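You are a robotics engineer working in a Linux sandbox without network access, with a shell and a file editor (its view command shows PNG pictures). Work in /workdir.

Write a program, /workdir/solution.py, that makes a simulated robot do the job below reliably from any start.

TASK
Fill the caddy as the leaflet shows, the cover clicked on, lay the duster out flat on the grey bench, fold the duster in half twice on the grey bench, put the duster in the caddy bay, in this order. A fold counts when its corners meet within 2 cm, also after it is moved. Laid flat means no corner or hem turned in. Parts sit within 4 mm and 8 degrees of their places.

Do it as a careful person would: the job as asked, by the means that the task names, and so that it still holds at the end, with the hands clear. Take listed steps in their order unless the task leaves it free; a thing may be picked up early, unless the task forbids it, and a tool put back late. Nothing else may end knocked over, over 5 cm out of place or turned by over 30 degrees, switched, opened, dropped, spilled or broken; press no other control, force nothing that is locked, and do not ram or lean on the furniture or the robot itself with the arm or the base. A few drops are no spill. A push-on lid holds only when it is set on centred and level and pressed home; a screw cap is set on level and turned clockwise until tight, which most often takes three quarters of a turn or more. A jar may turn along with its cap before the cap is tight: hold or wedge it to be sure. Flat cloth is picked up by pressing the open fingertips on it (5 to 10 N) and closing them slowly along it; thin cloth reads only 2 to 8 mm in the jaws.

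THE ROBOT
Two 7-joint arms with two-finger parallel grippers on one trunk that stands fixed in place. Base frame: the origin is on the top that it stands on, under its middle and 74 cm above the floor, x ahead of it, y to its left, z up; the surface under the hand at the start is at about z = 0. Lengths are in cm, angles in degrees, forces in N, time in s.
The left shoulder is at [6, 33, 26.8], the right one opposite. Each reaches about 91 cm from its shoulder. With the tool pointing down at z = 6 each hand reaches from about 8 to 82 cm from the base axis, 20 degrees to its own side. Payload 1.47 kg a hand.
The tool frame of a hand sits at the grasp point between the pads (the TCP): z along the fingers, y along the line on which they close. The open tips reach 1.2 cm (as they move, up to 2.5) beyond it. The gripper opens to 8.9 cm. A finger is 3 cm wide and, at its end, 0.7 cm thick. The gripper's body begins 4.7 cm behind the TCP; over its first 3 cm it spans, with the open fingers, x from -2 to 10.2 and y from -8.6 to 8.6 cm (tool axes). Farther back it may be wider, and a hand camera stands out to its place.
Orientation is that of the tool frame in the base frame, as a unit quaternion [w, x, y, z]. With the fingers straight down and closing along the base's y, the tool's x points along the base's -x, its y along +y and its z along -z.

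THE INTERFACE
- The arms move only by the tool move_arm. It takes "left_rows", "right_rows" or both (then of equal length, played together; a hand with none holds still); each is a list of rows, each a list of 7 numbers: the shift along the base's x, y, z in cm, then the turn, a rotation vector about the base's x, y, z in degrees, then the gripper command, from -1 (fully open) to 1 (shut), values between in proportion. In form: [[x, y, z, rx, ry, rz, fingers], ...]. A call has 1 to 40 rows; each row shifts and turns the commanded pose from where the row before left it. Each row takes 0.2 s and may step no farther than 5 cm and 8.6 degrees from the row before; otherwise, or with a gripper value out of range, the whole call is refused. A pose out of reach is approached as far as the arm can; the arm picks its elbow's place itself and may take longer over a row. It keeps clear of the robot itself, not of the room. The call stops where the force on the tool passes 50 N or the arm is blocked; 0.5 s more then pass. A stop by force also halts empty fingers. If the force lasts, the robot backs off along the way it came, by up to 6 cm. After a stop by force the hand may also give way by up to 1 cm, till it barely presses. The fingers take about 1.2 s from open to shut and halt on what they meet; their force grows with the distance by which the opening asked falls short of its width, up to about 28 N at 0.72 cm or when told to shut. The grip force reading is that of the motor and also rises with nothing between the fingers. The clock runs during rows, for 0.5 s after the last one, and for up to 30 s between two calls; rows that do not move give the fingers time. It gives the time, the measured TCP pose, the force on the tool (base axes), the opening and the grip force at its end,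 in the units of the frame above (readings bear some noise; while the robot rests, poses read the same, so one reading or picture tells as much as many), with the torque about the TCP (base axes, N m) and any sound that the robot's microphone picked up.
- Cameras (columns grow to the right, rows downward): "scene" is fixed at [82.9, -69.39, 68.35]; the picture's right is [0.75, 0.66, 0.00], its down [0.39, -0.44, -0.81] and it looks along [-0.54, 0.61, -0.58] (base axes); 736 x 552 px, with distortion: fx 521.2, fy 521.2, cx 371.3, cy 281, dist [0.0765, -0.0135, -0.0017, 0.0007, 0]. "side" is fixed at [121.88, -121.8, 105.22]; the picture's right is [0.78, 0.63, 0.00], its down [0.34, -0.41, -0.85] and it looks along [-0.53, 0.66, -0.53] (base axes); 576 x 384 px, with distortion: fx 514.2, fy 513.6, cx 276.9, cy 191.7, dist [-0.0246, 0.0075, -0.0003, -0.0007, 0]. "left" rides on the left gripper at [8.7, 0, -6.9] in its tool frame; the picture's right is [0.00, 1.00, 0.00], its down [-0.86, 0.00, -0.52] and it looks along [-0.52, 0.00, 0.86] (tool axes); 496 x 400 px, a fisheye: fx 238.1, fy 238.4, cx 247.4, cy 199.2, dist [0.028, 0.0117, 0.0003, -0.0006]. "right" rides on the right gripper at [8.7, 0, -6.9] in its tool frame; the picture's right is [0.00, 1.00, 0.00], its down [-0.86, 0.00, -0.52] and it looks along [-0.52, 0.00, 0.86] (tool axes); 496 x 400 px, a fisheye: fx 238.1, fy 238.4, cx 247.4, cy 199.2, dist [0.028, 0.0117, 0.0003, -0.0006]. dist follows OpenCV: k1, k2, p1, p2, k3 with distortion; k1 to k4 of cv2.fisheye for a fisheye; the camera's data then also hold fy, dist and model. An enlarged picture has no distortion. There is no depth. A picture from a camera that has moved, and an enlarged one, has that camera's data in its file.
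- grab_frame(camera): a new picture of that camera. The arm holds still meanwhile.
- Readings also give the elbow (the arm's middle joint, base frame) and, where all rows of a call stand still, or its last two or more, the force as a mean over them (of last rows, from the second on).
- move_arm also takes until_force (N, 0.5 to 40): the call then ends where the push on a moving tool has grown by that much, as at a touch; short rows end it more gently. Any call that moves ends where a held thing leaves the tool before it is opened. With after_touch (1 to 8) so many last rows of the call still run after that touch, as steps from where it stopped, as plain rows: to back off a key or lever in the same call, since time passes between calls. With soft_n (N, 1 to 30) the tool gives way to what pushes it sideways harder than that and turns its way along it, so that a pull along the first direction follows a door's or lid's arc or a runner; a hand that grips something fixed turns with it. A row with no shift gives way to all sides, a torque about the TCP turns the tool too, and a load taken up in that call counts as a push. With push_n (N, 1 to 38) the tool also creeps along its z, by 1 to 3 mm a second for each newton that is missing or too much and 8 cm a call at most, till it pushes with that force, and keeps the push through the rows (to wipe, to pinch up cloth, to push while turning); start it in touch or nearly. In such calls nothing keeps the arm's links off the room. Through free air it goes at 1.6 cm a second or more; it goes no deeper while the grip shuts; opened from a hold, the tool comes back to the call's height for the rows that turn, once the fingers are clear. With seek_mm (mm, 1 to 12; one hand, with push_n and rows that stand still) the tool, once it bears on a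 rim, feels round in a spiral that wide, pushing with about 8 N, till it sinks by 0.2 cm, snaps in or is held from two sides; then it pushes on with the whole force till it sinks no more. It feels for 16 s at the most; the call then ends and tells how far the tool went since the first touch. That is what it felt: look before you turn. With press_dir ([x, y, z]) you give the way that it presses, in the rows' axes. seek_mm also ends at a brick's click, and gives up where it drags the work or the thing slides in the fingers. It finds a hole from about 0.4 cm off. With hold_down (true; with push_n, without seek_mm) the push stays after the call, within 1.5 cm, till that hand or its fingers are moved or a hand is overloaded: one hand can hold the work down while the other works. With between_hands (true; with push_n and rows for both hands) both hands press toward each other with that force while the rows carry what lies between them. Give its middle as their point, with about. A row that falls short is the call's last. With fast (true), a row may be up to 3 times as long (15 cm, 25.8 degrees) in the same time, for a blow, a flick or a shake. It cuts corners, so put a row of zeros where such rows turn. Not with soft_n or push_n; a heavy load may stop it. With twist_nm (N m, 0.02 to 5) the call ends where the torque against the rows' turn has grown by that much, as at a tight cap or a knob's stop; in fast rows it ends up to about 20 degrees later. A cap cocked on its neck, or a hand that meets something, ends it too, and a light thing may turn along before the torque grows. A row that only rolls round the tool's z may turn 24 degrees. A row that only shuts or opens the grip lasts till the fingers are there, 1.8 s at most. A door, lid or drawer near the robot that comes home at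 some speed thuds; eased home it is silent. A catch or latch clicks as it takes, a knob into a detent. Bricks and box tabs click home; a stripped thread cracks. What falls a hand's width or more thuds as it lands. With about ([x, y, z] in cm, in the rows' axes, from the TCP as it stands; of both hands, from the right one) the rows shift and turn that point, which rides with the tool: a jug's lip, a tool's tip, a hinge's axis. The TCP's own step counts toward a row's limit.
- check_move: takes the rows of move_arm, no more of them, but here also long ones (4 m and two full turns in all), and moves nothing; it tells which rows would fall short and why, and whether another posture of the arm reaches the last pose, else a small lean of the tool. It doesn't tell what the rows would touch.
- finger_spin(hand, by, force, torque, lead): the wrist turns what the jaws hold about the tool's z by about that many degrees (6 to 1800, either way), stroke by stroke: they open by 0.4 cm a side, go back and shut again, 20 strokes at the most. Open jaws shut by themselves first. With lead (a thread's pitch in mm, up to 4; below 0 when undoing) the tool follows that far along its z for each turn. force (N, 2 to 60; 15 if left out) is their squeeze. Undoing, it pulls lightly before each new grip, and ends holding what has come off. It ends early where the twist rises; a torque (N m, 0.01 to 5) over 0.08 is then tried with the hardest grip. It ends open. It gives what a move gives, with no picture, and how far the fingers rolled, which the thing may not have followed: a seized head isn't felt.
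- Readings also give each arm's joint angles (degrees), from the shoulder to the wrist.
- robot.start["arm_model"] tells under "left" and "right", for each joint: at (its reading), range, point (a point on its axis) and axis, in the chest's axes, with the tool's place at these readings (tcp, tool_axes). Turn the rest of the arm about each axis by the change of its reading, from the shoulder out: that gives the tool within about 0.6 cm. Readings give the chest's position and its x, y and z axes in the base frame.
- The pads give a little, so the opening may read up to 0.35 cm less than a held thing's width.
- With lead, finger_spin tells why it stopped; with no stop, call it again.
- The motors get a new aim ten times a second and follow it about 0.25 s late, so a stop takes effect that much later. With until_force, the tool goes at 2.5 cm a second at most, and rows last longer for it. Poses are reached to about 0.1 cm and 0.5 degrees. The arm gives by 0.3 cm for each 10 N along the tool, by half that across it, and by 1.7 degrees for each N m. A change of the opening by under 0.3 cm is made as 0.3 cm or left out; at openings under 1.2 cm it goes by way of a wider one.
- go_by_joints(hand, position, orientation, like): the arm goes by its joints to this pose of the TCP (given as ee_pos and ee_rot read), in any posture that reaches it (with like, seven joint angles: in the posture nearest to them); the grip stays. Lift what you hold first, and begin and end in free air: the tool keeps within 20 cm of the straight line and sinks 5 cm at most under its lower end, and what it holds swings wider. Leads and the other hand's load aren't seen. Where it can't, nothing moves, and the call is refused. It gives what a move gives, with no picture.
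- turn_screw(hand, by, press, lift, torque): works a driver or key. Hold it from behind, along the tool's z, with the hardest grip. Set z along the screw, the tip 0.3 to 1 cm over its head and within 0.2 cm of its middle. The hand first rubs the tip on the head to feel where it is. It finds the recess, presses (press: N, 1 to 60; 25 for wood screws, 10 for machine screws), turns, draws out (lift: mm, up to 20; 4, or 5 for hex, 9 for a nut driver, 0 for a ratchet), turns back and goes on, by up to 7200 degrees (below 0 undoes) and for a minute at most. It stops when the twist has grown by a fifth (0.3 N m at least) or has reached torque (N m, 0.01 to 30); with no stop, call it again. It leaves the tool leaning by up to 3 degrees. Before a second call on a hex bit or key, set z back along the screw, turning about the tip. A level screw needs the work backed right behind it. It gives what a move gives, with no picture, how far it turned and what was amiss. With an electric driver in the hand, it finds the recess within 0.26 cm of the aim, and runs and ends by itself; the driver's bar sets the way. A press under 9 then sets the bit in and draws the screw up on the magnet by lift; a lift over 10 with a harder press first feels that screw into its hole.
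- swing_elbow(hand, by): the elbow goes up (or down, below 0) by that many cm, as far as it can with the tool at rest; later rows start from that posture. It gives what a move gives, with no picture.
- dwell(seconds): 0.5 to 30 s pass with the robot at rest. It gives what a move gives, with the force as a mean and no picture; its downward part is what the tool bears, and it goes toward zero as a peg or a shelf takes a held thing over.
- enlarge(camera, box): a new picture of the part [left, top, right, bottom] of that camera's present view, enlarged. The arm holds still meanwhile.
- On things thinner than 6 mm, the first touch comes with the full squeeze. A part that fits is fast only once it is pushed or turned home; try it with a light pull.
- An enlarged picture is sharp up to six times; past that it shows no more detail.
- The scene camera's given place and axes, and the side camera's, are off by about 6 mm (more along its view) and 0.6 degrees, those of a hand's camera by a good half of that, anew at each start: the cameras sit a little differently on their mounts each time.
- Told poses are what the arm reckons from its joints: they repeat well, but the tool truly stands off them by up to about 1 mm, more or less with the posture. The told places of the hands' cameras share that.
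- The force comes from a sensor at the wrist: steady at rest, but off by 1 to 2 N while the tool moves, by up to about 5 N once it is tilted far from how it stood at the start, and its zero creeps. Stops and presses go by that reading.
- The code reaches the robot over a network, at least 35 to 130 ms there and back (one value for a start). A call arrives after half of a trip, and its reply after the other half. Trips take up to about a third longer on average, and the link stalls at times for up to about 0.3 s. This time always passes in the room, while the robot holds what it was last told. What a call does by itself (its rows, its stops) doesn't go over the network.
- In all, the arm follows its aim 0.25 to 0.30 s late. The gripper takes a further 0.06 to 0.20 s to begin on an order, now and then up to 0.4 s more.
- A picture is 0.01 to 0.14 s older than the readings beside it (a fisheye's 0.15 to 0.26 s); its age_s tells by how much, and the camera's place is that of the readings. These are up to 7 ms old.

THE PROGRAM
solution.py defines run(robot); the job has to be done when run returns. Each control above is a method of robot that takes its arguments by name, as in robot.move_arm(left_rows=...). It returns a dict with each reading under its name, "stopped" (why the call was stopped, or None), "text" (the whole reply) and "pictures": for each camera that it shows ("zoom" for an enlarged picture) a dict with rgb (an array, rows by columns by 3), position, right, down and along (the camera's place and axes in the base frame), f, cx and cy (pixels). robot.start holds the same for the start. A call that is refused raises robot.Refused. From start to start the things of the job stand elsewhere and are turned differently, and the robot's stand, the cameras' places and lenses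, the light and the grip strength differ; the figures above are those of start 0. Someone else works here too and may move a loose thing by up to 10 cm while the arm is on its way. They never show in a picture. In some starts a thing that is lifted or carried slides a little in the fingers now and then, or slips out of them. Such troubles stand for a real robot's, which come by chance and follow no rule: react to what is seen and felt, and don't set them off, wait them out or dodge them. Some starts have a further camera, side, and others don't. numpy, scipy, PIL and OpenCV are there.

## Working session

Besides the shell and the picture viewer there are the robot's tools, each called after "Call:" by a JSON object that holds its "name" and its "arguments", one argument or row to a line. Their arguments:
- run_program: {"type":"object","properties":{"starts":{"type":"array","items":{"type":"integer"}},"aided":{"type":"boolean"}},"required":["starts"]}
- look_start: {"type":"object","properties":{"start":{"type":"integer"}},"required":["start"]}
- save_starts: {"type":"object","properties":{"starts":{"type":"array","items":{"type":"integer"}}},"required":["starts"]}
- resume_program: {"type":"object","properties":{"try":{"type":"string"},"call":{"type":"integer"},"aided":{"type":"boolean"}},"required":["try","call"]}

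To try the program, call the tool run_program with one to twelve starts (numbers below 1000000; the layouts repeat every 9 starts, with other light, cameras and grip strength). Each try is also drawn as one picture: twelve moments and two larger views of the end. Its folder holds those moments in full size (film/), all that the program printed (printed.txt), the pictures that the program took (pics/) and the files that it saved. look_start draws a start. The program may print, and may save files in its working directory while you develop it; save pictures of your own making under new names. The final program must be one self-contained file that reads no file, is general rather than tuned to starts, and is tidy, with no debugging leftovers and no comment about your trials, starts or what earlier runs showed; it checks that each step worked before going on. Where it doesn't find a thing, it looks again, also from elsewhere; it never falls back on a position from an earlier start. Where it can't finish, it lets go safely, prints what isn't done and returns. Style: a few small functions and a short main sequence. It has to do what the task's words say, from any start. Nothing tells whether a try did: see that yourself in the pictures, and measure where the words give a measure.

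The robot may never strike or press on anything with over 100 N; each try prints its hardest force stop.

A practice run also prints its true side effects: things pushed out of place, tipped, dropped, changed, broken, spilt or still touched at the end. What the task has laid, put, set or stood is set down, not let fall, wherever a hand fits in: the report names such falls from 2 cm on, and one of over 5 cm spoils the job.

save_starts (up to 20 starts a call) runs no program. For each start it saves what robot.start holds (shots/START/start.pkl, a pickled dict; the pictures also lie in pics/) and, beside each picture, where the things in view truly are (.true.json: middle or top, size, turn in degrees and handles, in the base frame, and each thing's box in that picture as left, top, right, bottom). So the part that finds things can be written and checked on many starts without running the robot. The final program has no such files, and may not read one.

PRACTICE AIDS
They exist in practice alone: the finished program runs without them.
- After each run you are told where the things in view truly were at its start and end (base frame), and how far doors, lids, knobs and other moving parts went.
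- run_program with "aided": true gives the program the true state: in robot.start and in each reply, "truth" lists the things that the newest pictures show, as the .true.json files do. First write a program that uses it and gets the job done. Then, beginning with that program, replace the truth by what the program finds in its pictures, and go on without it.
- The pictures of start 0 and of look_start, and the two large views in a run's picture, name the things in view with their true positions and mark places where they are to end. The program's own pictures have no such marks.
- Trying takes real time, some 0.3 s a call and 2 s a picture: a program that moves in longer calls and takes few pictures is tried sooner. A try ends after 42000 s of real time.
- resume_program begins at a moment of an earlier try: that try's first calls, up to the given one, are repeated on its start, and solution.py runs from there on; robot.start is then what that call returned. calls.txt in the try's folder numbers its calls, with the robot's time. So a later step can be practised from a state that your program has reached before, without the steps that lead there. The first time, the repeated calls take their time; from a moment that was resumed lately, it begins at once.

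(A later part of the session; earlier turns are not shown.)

Call:
{"name": "run_program", "arguments": {
  "starts": [63,64,66,67,68,69,70,71,72,73,74,76],
  "aided": true
}}

```text
start 63: the program ran to its end; ended at 851 s after 405 calls; force stops 0; side effects: none; picture: runs/049_start63/film.png
truly, at the start (base frame, cm): pump bottle middle [33.5, -36.5, 6.6], turned 111.0 degrees; slim black marker middle [29.2, -25.3, 6.9], turned 111.0 degrees; slim orange marker middle [31.2, -30.4, 6.9], turned 111.0 degrees; red eraser middle [39.7, -24.6, 2.5], turned 111.0 degrees; pump cover middle [43.2, -33.9, 2.6], turned 111.0 degrees; duster middle [27.4, 2.8, 2.0], its own corners [[36.1, 7.5, 0.3], [35.7, -2.5, 0.4], [17.6, -3.1, 0.3], [26.1, 14.9, 0.6]], 29% lying open; grey bench top [12.6, -2.0, 0.0], turned -90.0 degrees; caddy bay top [37.6, 39.0, 0.6], turned 90.0 degrees; small parts board middle [36.4, -30.1, 1.9], turned 111.0 degrees; cleaning caddy middle [37.6, 35.0, 2.0], turned 90.0 degrees
truly, at the end (base frame, cm): pump bottle middle [31.4, 24.9, 6.3], turned 118.0 degrees; slim black marker middle [37.0, 22.7, 6.2], turned 109.0 degrees; slim orange marker middle [37.0, 26.9, 6.2], turned 95.0 degrees; red eraser middle [43.8, 24.9, 2.2], turned -180.0 degrees; pump cover middle [31.4, 24.9, 10.8], turned 89.0 degrees; duster middle [38.4, 38.5, 2.0], its own corners [[43.7, 31.5, 2.9], [44.0, 30.6, 2.2], [44.1, 30.5, 1.3], [46.6, 32.0, 0.9]], 27% lying open; grey bench top [12.6, -2.0, 0.0], turned -90.0 degrees; caddy bay top [38.2, 39.0, 0.6], turned 90.0 degrees; cleaning caddy middle [38.2, 35.0, 2.0], turned 90.0 degrees; board eraser middle [68.0, 64.6, 25.9], turned 0.0 degrees

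start 64: the program ran to its end; ended at 976 s after 460 calls; force stops 0; side effects: none; picture: runs/049_start64/film.png
truly, at the start (base frame, cm): pump bottle middle [30.6, -30.1, 6.6], turned 98.0 degrees; slim black marker middle [28.9, -18.2, 6.9], turned 98.0 degrees; slim orange marker middle [29.7, -23.7, 6.9], turned 98.0 degrees; red eraser middle [39.3, -19.8, 2.5], turned 98.0 degrees; pump cover middle [40.6, -29.8, 2.6], turned 98.0 degrees; duster middle [27.4, 2.8, 2.0], its own corners [[36.1, 7.5, 0.3], [35.7, -2.5, 0.4], [17.6, -3.1, 0.3], [26.1, 14.9, 0.6]], 29% lying open; grey bench top [12.6, -2.0, 0.0], turned -90.0 degrees; caddy bay top [37.6, 39.0, 0.6], turned 90.0 degrees; small parts board middle [34.8, -24.5, 1.9], turned 98.0 degrees; cleaning caddy middle [37.6, 35.0, 2.0], turned 90.0 degrees
truly, at the end (base frame, cm): pump bottle middle [30.5, 24.9, 6.3], turned 97.0 degrees; slim black marker middle [36.1, 22.5, 6.2], turned 118.0 degrees; slim orange marker middle [36.1, 26.9, 6.2], turned 108.0 degrees; red eraser middle [42.9, 24.8, 2.2], turned -1.0 degrees; pump cover middle [30.5, 24.9, 10.8], turned 86.0 degrees; duster middle [36.9, 39.2, 2.2], its own corners [[42.9, 46.4, 0.9], [40.6, 43.1, 0.9], [41.8, 44.1, 6.6], [43.3, 46.2, 2.8]], 23% lying open; grey bench top [12.6, -2.0, 0.0], turned -90.0 degrees; caddy bay top [37.4, 38.8, 0.6], turned 89.0 degrees; board eraser middle [68.0, 64.6, 25.9], turned 0.0 degrees; cleaning caddy middle [37.4, 34.8, 2.0], turned 89.0 degrees
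Setback (placing the bottle): the part slipped out

start 66: the program ran to its end; ended at 984 s after 462 calls; force stops 0; side effects: none; picture: runs/049_start66/film.png
truly, at the start (base frame, cm): pump bottle middle [8.9, -11.6, 6.6], turned 19.0 degrees; slim black marker middle [20.2, -7.6, 6.9], turned 19.0 degrees; slim orange marker middle [15.0, -9.4, 6.9], turned 19.0 degrees; red eraser middle [20.7, -18.1, 2.5], turned 19.0 degrees; pump cover middle [11.2, -21.4, 2.6], turned 19.0 degrees; duster middle [28.4, 10.9, 2.0], its own corners [[37.9, 8.1, 0.3], [30.5, 1.3, 0.4], [17.4, 13.6, 0.3], [36.1, 20.4, 0.6]], 29% lying open; grey bench top [14.6, 18.0, 0.0], turned -135.0 degrees; caddy bay top [61.2, 29.3, 0.6], turned 45.0 degrees; cleaning caddy middle [58.4, 26.5, 2.0], turned 45.0 degrees; small parts board middle [15.2, -14.7, 1.9], turned 19.0 degrees
truly, at the end (base frame, cm): pump bottle middle [46.8, 24.1, 6.3], turned 27.0 degrees; slim black marker middle [49.2, 18.5, 6.2], turned -37.0 degrees; slim orange marker middle [52.2, 21.5, 6.2], turned 14.0 degrees; red eraser middle [55.6, 15.4, 2.2], turned -44.0 degrees; pump cover middle [46.8, 24.1, 10.8], turned 12.0 degrees; duster middle [61.2, 29.2, 2.2], its own corners [[62.0, 19.3, 0.9], [61.5, 20.3, 3.2], [61.2, 19.8, 2.3], [60.1, 19.8, 1.4]], 25% lying open; grey bench top [14.6, 18.0, 0.0], turned -135.0 degrees; caddy bay top [61.5, 29.3, 0.6], turned 46.0 degrees; cleaning caddy middle [58.7, 26.4, 2.0], turned 46.0 degrees; board eraser middle [100.8, 25.9, 25.9], turned -45.0 degrees
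Setback (folding and stowing the duster): stopped in row 4 (left hand): the held thing left the tool; the commanded pose is now the measured one

start 67: the program ran to its end; ended at 1137 s after 524 calls; force stops 0; side effects: none; picture: runs/049_start67/film.png
truly, at the start (base frame, cm): pump bottle middle [30.5, -35.4, 6.6], turned 86.0 degrees; slim black marker middle [31.3, -23.5, 6.9], turned 86.0 degrees; slim orange marker middle [30.9, -28.9, 6.9], turned 86.0 degrees; red eraser middle [41.1, -27.1, 2.5], turned 86.0 degrees; pump cover middle [40.4, -37.1, 2.6], turned 86.0 degrees; duster middle [27.4, 2.8, 2.0], its own corners [[36.1, 7.5, 0.3], [35.7, -2.5, 0.4], [17.6, -3.1, 0.3], [26.1, 14.9, 0.6]], 29% lying open; grey bench top [12.6, -2.0, 0.0], turned -90.0 degrees; caddy bay top [37.6, 39.0, 0.6], turned 90.0 degrees; small parts board middle [35.8, -30.8, 1.9], turned 86.0 degrees; cleaning caddy middle [37.6, 35.0, 2.0], turned 90.0 degrees
truly, at the end (base frame, cm): pump bottle middle [31.5, 24.7, 6.3], turned 98.0 degrees; slim black marker middle [37.1, 22.4, 6.2], turned 79.0 degrees; slim orange marker middle [37.1, 26.7, 6.2], turned 84.0 degrees; red eraser middle [43.8, 24.6, 2.2], turned -1.0 degrees; pump cover middle [31.5, 24.7, 10.8], turned 77.0 degrees; duster middle [38.6, 38.6, 2.3], its own corners [[44.1, 32.0, 3.0], [44.3, 31.1, 2.2], [44.0, 31.1, 1.6], [44.4, 31.1, 0.9]], 23% lying open; grey bench top [12.6, -2.0, 0.0], turned -90.0 degrees; caddy bay top [38.4, 38.7, 0.6], turned 89.0 degrees; cleaning caddy middle [38.4, 34.7, 2.0], turned 89.0 degrees; board eraser middle [68.0, 64.6, 25.9], turned 0.0 degrees
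Setback (folding and stowing the duster): no safe way for the arms

start 68: the program ran to its end; ended at 1177 s after 535 calls; force stops 0; side effects: none; picture: runs/049_start68/film.png
truly, at the start (base frame, cm): pump bottle middle [32.1, -33.4, 6.6], turned 84.0 degrees; slim black marker middle [33.4, -21.5, 6.9], turned 84.0 degrees; slim orange marker middle [32.8, -26.9, 6.9], turned 84.0 degrees; red eraser middle [43.0, -25.5, 2.5], turned 84.0 degrees; pump cover middle [41.9, -35.4, 2.6], turned 84.0 degrees; duster middle [27.4, 2.8, 2.0], its own corners [[36.1, 7.5, 0.3], [35.7, -2.5, 0.4], [17.6, -3.1, 0.3], [26.1, 14.9, 0.6]], 29% lying open; grey bench top [12.6, -2.0, 0.0], turned -90.0 degrees; caddy bay top [37.6, 39.0, 0.6], turned 90.0 degrees; small parts board middle [37.6, -29.0, 1.9], turned 84.0 degrees; cleaning caddy middle [37.6, 35.0, 2.0], turned 90.0 degrees
truly, at the end (base frame, cm): pump bottle middle [31.2, 24.2, 6.3], turned 107.0 degrees; slim black marker middle [36.9, 21.8, 6.2], turned 103.0 degrees; slim orange marker middle [36.9, 26.1, 6.2], turned 95.0 degrees; red eraser middle [43.6, 24.1, 3.0], turned -1.0 degrees; pump cover middle [31.2, 24.2, 10.8], turned 90.0 degrees; duster middle [37.7, 38.1, 2.4], its own corners [[42.8, 30.7, 1.5], [40.1, 29.9, 1.5], [45.7, 31.0, 0.9], [43.1, 31.1, 2.2]], 25% lying open; grey bench top [12.6, -2.0, 0.0], turned -90.0 degrees; caddy bay top [38.4, 38.1, 0.6], turned 89.0 degrees; cleaning caddy middle [38.3, 34.1, 2.0], turned 89.0 degrees; board eraser middle [68.0, 64.6, 25.9], turned 0.0 degrees
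Setback (placing the eraser): the part slipped out
Setback (placing the eraser): the part slipped out
Setback (placing the eraser): the caddy has moved

start 69: the program ran to its end; ended at 862 s after 404 calls; force stops 0; side effects: none; picture: runs/049_start69/film.png
truly, at the start (base frame, cm): pump bottle middle [31.4, -32.9, 6.6], turned 83.0 degrees; slim black marker middle [32.9, -21.0, 6.9], turned 83.0 degrees; slim orange marker middle [32.2, -26.5, 6.9], turned 83.0 degrees; red eraser middle [42.5, -25.3, 2.5], turned 83.0 degrees; pump cover middle [41.2, -35.2, 2.6], turned 83.0 degrees; duster middle [27.4, 2.8, 2.0], its own corners [[36.1, 7.5, 0.3], [35.7, -2.5, 0.4], [17.6, -3.1, 0.3], [26.1, 14.9, 0.6]], 29% lying open; grey bench top [12.6, -2.0, 0.0], turned -90.0 degrees; caddy bay top [37.6, 39.0, 0.6], turned 90.0 degrees; small parts board middle [37.0, -28.6, 1.9], turned 83.0 degrees; cleaning caddy middle [37.6, 35.0, 2.0], turned 90.0 degrees
truly, at the end (base frame, cm): pump bottle middle [30.9, 25.2, 6.3], turned 89.0 degrees; slim black marker middle [36.6, 23.0, 6.2], turned 101.0 degrees; slim orange marker middle [36.6, 27.3, 6.2], turned 82.0 degrees; red eraser middle [43.3, 25.4, 2.2], turned 0.0 degrees; pump cover middle [30.9, 25.2, 10.8], turned 82.0 degrees; duster middle [37.4, 39.4, 1.8], its own corners [[45.1, 45.2, 0.9], [43.6, 46.5, 1.0], [44.1, 46.5, 2.6], [45.4, 45.4, 1.7]], 26% lying open; grey bench top [12.6, -2.0, 0.0], turned -90.0 degrees; caddy bay top [37.7, 39.3, 0.6], turned 90.0 degrees; cleaning caddy middle [37.7, 35.3, 2.0], turned 90.0 degrees; board eraser middle [68.0, 64.6, 25.9], turned 0.0 degrees

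start 70: the program ran to its end; ended at 981 s after 449 calls; force stops 0; side effects: none; picture: runs/049_start70/film.png
truly, at the start (base frame, cm): pump bottle middle [32.2, -34.4, 6.6], turned 109.0 degrees; slim black marker middle [28.4, -23.0, 6.9], turned 109.0 degrees; slim orange marker middle [30.2, -28.2, 6.9], turned 109.0 degrees; red eraser middle [38.8, -22.7, 2.5], turned 109.0 degrees; pump cover middle [42.0, -32.2, 2.6], turned 109.0 degrees; duster middle [27.4, 2.8, 2.0], its own corners [[36.1, 7.5, 0.3], [35.7, -2.5, 0.4], [17.6, -3.1, 0.3], [26.1, 14.9, 0.6]], 29% lying open; grey bench top [12.6, -2.0, 0.0], turned -90.0 degrees; caddy bay top [37.6, 39.0, 0.6], turned 90.0 degrees; small parts board middle [35.4, -28.1, 1.9], turned 109.0 degrees; cleaning caddy middle [37.6, 35.0, 2.0], turned 90.0 degrees
truly, at the end (base frame, cm): pump bottle middle [31.5, 25.3, 6.3], turned 97.0 degrees; slim black marker middle [37.0, 23.0, 6.2], turned 120.0 degrees; slim orange marker middle [37.1, 27.3, 6.2], turned 109.0 degrees; red eraser middle [43.8, 25.2, 2.2], turned 0.0 degrees; pump cover middle [31.5, 25.3, 10.8], turned 99.0 degrees; duster middle [38.2, 39.3, 2.3], its own corners [[44.1, 31.9, 1.4], [44.8, 33.1, 1.0], [44.3, 32.8, 2.7], [44.6, 31.9, 1.9]], 24% lying open; grey bench top [12.6, -2.0, 0.0], turned -90.0 degrees; caddy bay top [38.4, 39.3, 0.6], turned 89.0 degrees; cleaning caddy middle [38.4, 35.3, 2.0], turned 89.0 degrees; board eraser middle [68.0, 64.6, 25.9], turned 0.0 degrees
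Setback (placing the cover): the cover is not in the fingers

start 71: the program ran to its end; ended at 546 s after 257 calls; force stops 0; side effects: none; picture: runs/049_start71/film.png
truly, at the start (base frame, cm): pump bottle middle [30.0, -21.3, 6.6], turned 84.0 degrees; slim black marker middle [31.3, -9.4, 6.9], turned 84.0 degrees; slim orange marker middle [30.7, -14.8, 6.9], turned 84.0 degrees; red eraser middle [40.9, -13.5, 2.5], turned 84.0 degrees; pump cover middle [39.8, -23.4, 2.6], turned 84.0 degrees; duster middle [27.4, 12.8, 2.0], its own corners [[36.1, 17.5, 0.3], [35.7, 7.5, 0.4], [17.7, 6.9, 0.3], [26.1, 24.9, 0.6]], 29% lying open; grey bench top [12.6, 8.0, 0.0], turned -90.0 degrees; caddy bay top [37.6, 49.0, 0.6], turned 90.0 degrees; small parts board middle [35.5, -16.9, 1.9], turned 84.0 degrees; cleaning caddy middle [37.6, 45.0, 2.0], turned 90.0 degrees
truly, at the end (base frame, cm): pump bottle middle [30.9, 35.0, 6.3], turned 90.0 degrees; slim black marker middle [31.3, -9.4, 6.9], turned 84.0 degrees; slim orange marker middle [30.7, -14.8, 6.9], turned 84.0 degrees; red eraser middle [40.9, -13.5, 2.5], turned 84.0 degrees; pump cover middle [30.9, 35.0, 10.9], turned 89.0 degrees; duster middle [27.4, 12.8, 2.0], its own corners [[36.1, 17.5, 0.3], [35.7, 7.5, 0.4], [17.7, 6.9, 0.3], [26.1, 24.9, 0.6]], 29% lying open; grey bench top [12.6, 8.0, 0.0], turned -90.0 degrees; caddy bay top [37.6, 49.0, 0.6], turned 90.0 degrees; cleaning caddy middle [37.6, 45.0, 2.0], turned 90.0 degrees
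Setback (placing the cover): the cover has moved
Setback (placing the cover): the cover has moved
Setback (placing the cover): the cover has moved
Setback (placing the cover): the cover has moved
Setback (placing the cover): the cover has moved
Setback (placing the cover): the cover has moved
Not done: placing the cover

start 72: the program ran to its end; ended at 1105 s after 523 calls; force stops 0; side effects: none; picture: runs/049_start72/film.png
truly, at the start (base frame, cm): pump bottle middle [33.5, -36.5, 6.6], turned 111.0 degrees; slim black marker middle [29.2, -25.3, 6.9], turned 111.0 degrees; slim orange marker middle [31.2, -30.4, 6.9], turned 111.0 degrees; red eraser middle [39.7, -24.6, 2.5], turned 111.0 degrees; pump cover middle [43.2, -33.9, 2.6], turned 111.0 degrees; duster middle [27.4, 2.8, 2.0], its own corners [[36.1, 7.5, 0.3], [35.7, -2.5, 0.4], [17.6, -3.1, 0.3], [26.1, 14.9, 0.6]], 29% lying open; grey bench top [12.6, -2.0, 0.0], turned -90.0 degrees; caddy bay top [37.6, 39.0, 0.6], turned 90.0 degrees; small parts board middle [36.4, -30.1, 1.9], turned 111.0 degrees; cleaning caddy middle [37.6, 35.0, 2.0], turned 90.0 degrees
truly, at the end (base frame, cm): pump bottle middle [30.4, 25.1, 6.3], turned 102.0 degrees; slim black marker middle [36.0, 22.7, 6.2], turned 119.0 degrees; slim orange marker middle [36.0, 27.0, 6.2], turned 100.0 degrees; red eraser middle [42.8, 24.9, 2.2], turned 179.0 degrees; pump cover middle [30.4, 25.1, 10.8], turned 123.0 degrees; duster middle [36.9, 39.4, 1.8], its own corners [[43.5, 45.9, 2.9], [44.8, 46.3, 1.8], [44.4, 45.7, 1.4], [43.5, 46.2, 0.9]], 27% lying open; grey bench top [12.6, -2.0, 0.0], turned -90.0 degrees; caddy bay top [37.4, 39.0, 0.6], turned 89.0 degrees; cleaning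 caddy middle [37.4, 35.0, 2.0], turned 89.0 degrees; board eraser middle [68.0, 64.6, 25.9], turned 0.0 degrees
Setback (placing the eraser): the eraser is not in the fingers
Setback (placing the eraser): the part slipped out

start 73: the program ran to its end; ended at 941 s after 437 calls; force stops 0; side effects: none; picture: runs/049_start73/film.png
truly, at the start (base frame, cm): pump bottle middle [30.6, -30.1, 6.6], turned 98.0 degrees; slim black marker middle [28.9, -18.2, 6.9], turned 98.0 degrees; slim orange marker middle [29.7, -23.7, 6.9], turned 98.0 degrees; red eraser middle [39.3, -19.8, 2.5], turned 98.0 degrees; pump cover middle [40.6, -29.8, 2.6], turned 98.0 degrees; duster middle [27.4, 2.8, 2.0], its own corners [[36.1, 7.5, 0.3], [35.7, -2.5, 0.4], [17.6, -3.1, 0.3], [26.1, 14.9, 0.6]], 29% lying open; grey bench top [12.6, -2.0, 0.0], turned -90.0 degrees; caddy bay top [37.6, 39.0, 0.6], turned 90.0 degrees; small parts board middle [34.8, -24.5, 1.9], turned 98.0 degrees; cleaning caddy middle [37.6, 35.0, 2.0], turned 90.0 degrees
truly, at the end (base frame, cm): pump bottle middle [31.0, 24.8, 6.3], turned 92.0 degrees; slim black marker middle [36.6, 22.5, 6.2], turned 111.0 degrees; slim orange marker middle [36.6, 26.8, 6.2], turned 100.0 degrees; red eraser middle [43.4, 24.7, 2.2], turned 0.0 degrees; pump cover middle [31.0, 24.8, 10.8], turned 86.0 degrees; duster middle [37.6, 39.0, 2.3], its own corners [[43.5, 38.1, 5.2], [44.8, 32.5, 3.0], [43.2, 31.1, 1.0], [44.2, 32.1, 0.9]], 24% lying open; grey bench top [12.6, -2.0, 0.0], turned -90.0 degrees; caddy bay top [37.8, 38.8, 0.6], turned 90.0 degrees; cleaning caddy middle [37.8, 34.8, 2.0], turned 90.0 degrees; board eraser middle [68.0, 64.6, 25.9], turned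 0.0 degrees
Setback (folding and stowing the duster): the pinch missed the cloth

start 74: the program ran to its end; ended at 874 s after 409 calls; force stops 0; side effects: none; picture: runs/049_start74/film.png
truly, at the start (base frame, cm): pump bottle middle [6.8, -17.0, 6.6], turned 52.0 degrees; slim black marker middle [14.2, -7.5, 6.9], turned 52.0 degrees; slim orange marker middle [10.8, -11.9, 6.9], turned 52.0 degrees; red eraser middle [20.2, -16.1, 2.5], turned 52.0 degrees; pump cover middle [14.0, -23.9, 2.6], turned 52.0 degrees; duster middle [28.4, 10.9, 2.0], its own corners [[37.9, 8.1, 0.3], [30.5, 1.3, 0.4], [17.4, 13.6, 0.3], [36.1, 20.4, 0.6]], 29% lying open; grey bench top [14.6, 18.0, 0.0], turned -135.0 degrees; caddy bay top [61.2, 29.3, 0.6], turned 45.0 degrees; cleaning caddy middle [58.4, 26.5, 2.0], turned 45.0 degrees; small parts board middle [13.8, -16.1, 1.9], turned 52.0 degrees
truly, at the end (base frame, cm): pump bottle middle [46.7, 23.8, 6.3], turned 42.0 degrees; slim black marker middle [49.0, 18.3, 6.2], turned 97.0 degrees; slim orange marker middle [52.1, 21.4, 6.2], turned 37.0 degrees; red eraser middle [55.5, 15.2, 2.2], turned -44.0 degrees; pump cover middle [46.7, 23.8, 10.8], turned 40.0 degrees; duster middle [61.2, 29.2, 2.3], its own corners [[59.5, 19.5, 1.4], [61.2, 19.5, 0.9], [60.8, 21.0, 2.6], [62.2, 19.9, 2.0]], 24% lying open; grey bench top [14.6, 18.0, 0.0], turned -135.0 degrees; caddy bay top [61.4, 29.0, 0.6], turned 45.0 degrees; cleaning caddy middle [58.6, 26.2, 2.0], turned 45.0 degrees; board eraser middle [100.8, 25.9, 25.9], turned -45.0 degrees
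Setback (folding and stowing the duster): the pinch missed the cloth

start 76: the program ran to its end; ended at 514 s after 255 calls; force stops 0; side effects: none; picture: runs/049_start76/film.png
truly, at the start (base frame, cm): pump bottle middle [30.5, -35.4, 6.6], turned 86.0 degrees; slim black marker middle [31.3, -23.5, 6.9], turned 86.0 degrees; slim orange marker middle [30.9, -28.9, 6.9], turned 86.0 degrees; red eraser middle [41.1, -27.1, 2.5], turned 86.0 degrees; pump cover middle [40.4, -37.1, 2.6], turned 86.0 degrees; duster middle [27.4, 2.8, 2.0], its own corners [[36.1, 7.5, 0.3], [35.7, -2.5, 0.4], [17.6, -3.1, 0.3], [26.1, 14.9, 0.6]], 29% lying open; grey bench top [12.6, -2.0, 0.0], turned -90.0 degrees; caddy bay top [37.6, 39.0, 0.6], turned 90.0 degrees; small parts board middle [35.8, -30.8, 1.9], turned 86.0 degrees; cleaning caddy middle [37.6, 35.0, 2.0], turned 90.0 degrees
truly, at the end (base frame, cm): pump bottle middle [30.7, 24.6, 6.3], turned 80.0 degrees; slim black marker middle [36.2, 22.3, 6.2], turned 85.0 degrees; slim orange marker middle [33.2, -11.3, 0.7], turned 6.0 degrees; red eraser middle [41.1, -27.1, 2.5], turned 86.0 degrees; pump cover middle [30.7, 24.6, 10.8], turned 77.0 degrees; duster middle [27.4, 2.8, 2.0], its own corners [[36.1, 7.5, 0.3], [35.7, -2.5, 0.4], [17.6, -3.1, 0.3], [26.1, 14.9, 0.6]], 29% lying open; grey bench top [12.6, -2.0, 0.0], turned -90.0 degrees; caddy bay top [37.6, 38.6, 0.6], turned 89.0 degrees; small parts board middle [35.8, -30.8, 1.9], turned 86.0 degrees; cleaning caddy middle [37.6, 34.6, 2.0], turned 89.0 degrees
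Setback (placing the orange marker): the part slipped out
Setback (placing the orange marker): the fingers met something above the orange marker
Setback (placing the orange marker): the fingers met something above the orange marker
Setback (placing the orange marker): the fingers met something above the orange marker
Setback (placing the orange marker): the fingers met something above the orange marker
Setback (placing the orange marker): the fingers met something above the orange marker
Not done: placing the orange marker
```

```bash
cd /workdir && wc -l src/*.py dev/*.py && ls runs | tail -15
```

```text
    69 src/a_base.py
   273 src/b_arm.py
   170 src/c_sight.py
    57 src/d_things.py
    97 src/e_eyes.py
   149 src/f_parts.py
   108 src/g_duster.py
   226 src/h_fold.py
    31 src/z_main.py
    39 dev/c3.py
    37 dev/cspy.py
    16 dev/cv.py
    15 dev/e1.py
     8 dev/e10.py
    31 dev/e11.py
    11 dev/e12.py
    11 dev/e13.py
     8 dev/e14.py
    21 dev/e15.py
    14 dev/e16.py
    16 dev/e17.py
    21 dev/e18.py
    19 dev/e19.py
    21 dev/e2.py
    17 dev/e20.py
    25 dev/e21.py
    18 dev/e3.py
    15 dev/e4.py
    24 dev/e5.py
    25 dev/e6.py
    13 dev/e7.py
    13 dev/e8.py
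     9 dev/e9.py
    26 dev/ev.py
    22 dev/ev2.py
    51 dev/kin.py
   209 dev/lib0.py
    60 dev/p1.py
     8 dev/p2.py
     5 dev/p3.py
    31 dev/p4.py
    50 dev/p5.py
    16 dev/p6.py
    24 dev/pl.py
    75 dev/plib.py
    24 dev/s1.py
    21 dev/s2.py
    24 dev/s3.py
    28 dev/s5.py
    42 dev/spy.py
    36 dev/vis0.py
     7 dev/vload.py
  2386 total
048_start59
048_start62
048_start65
049_start63
049_start64
049_start66
049_start67
049_start68
049_start69
049_start70
049_start71
049_start72
049_start73
049_start74
049_start76
```

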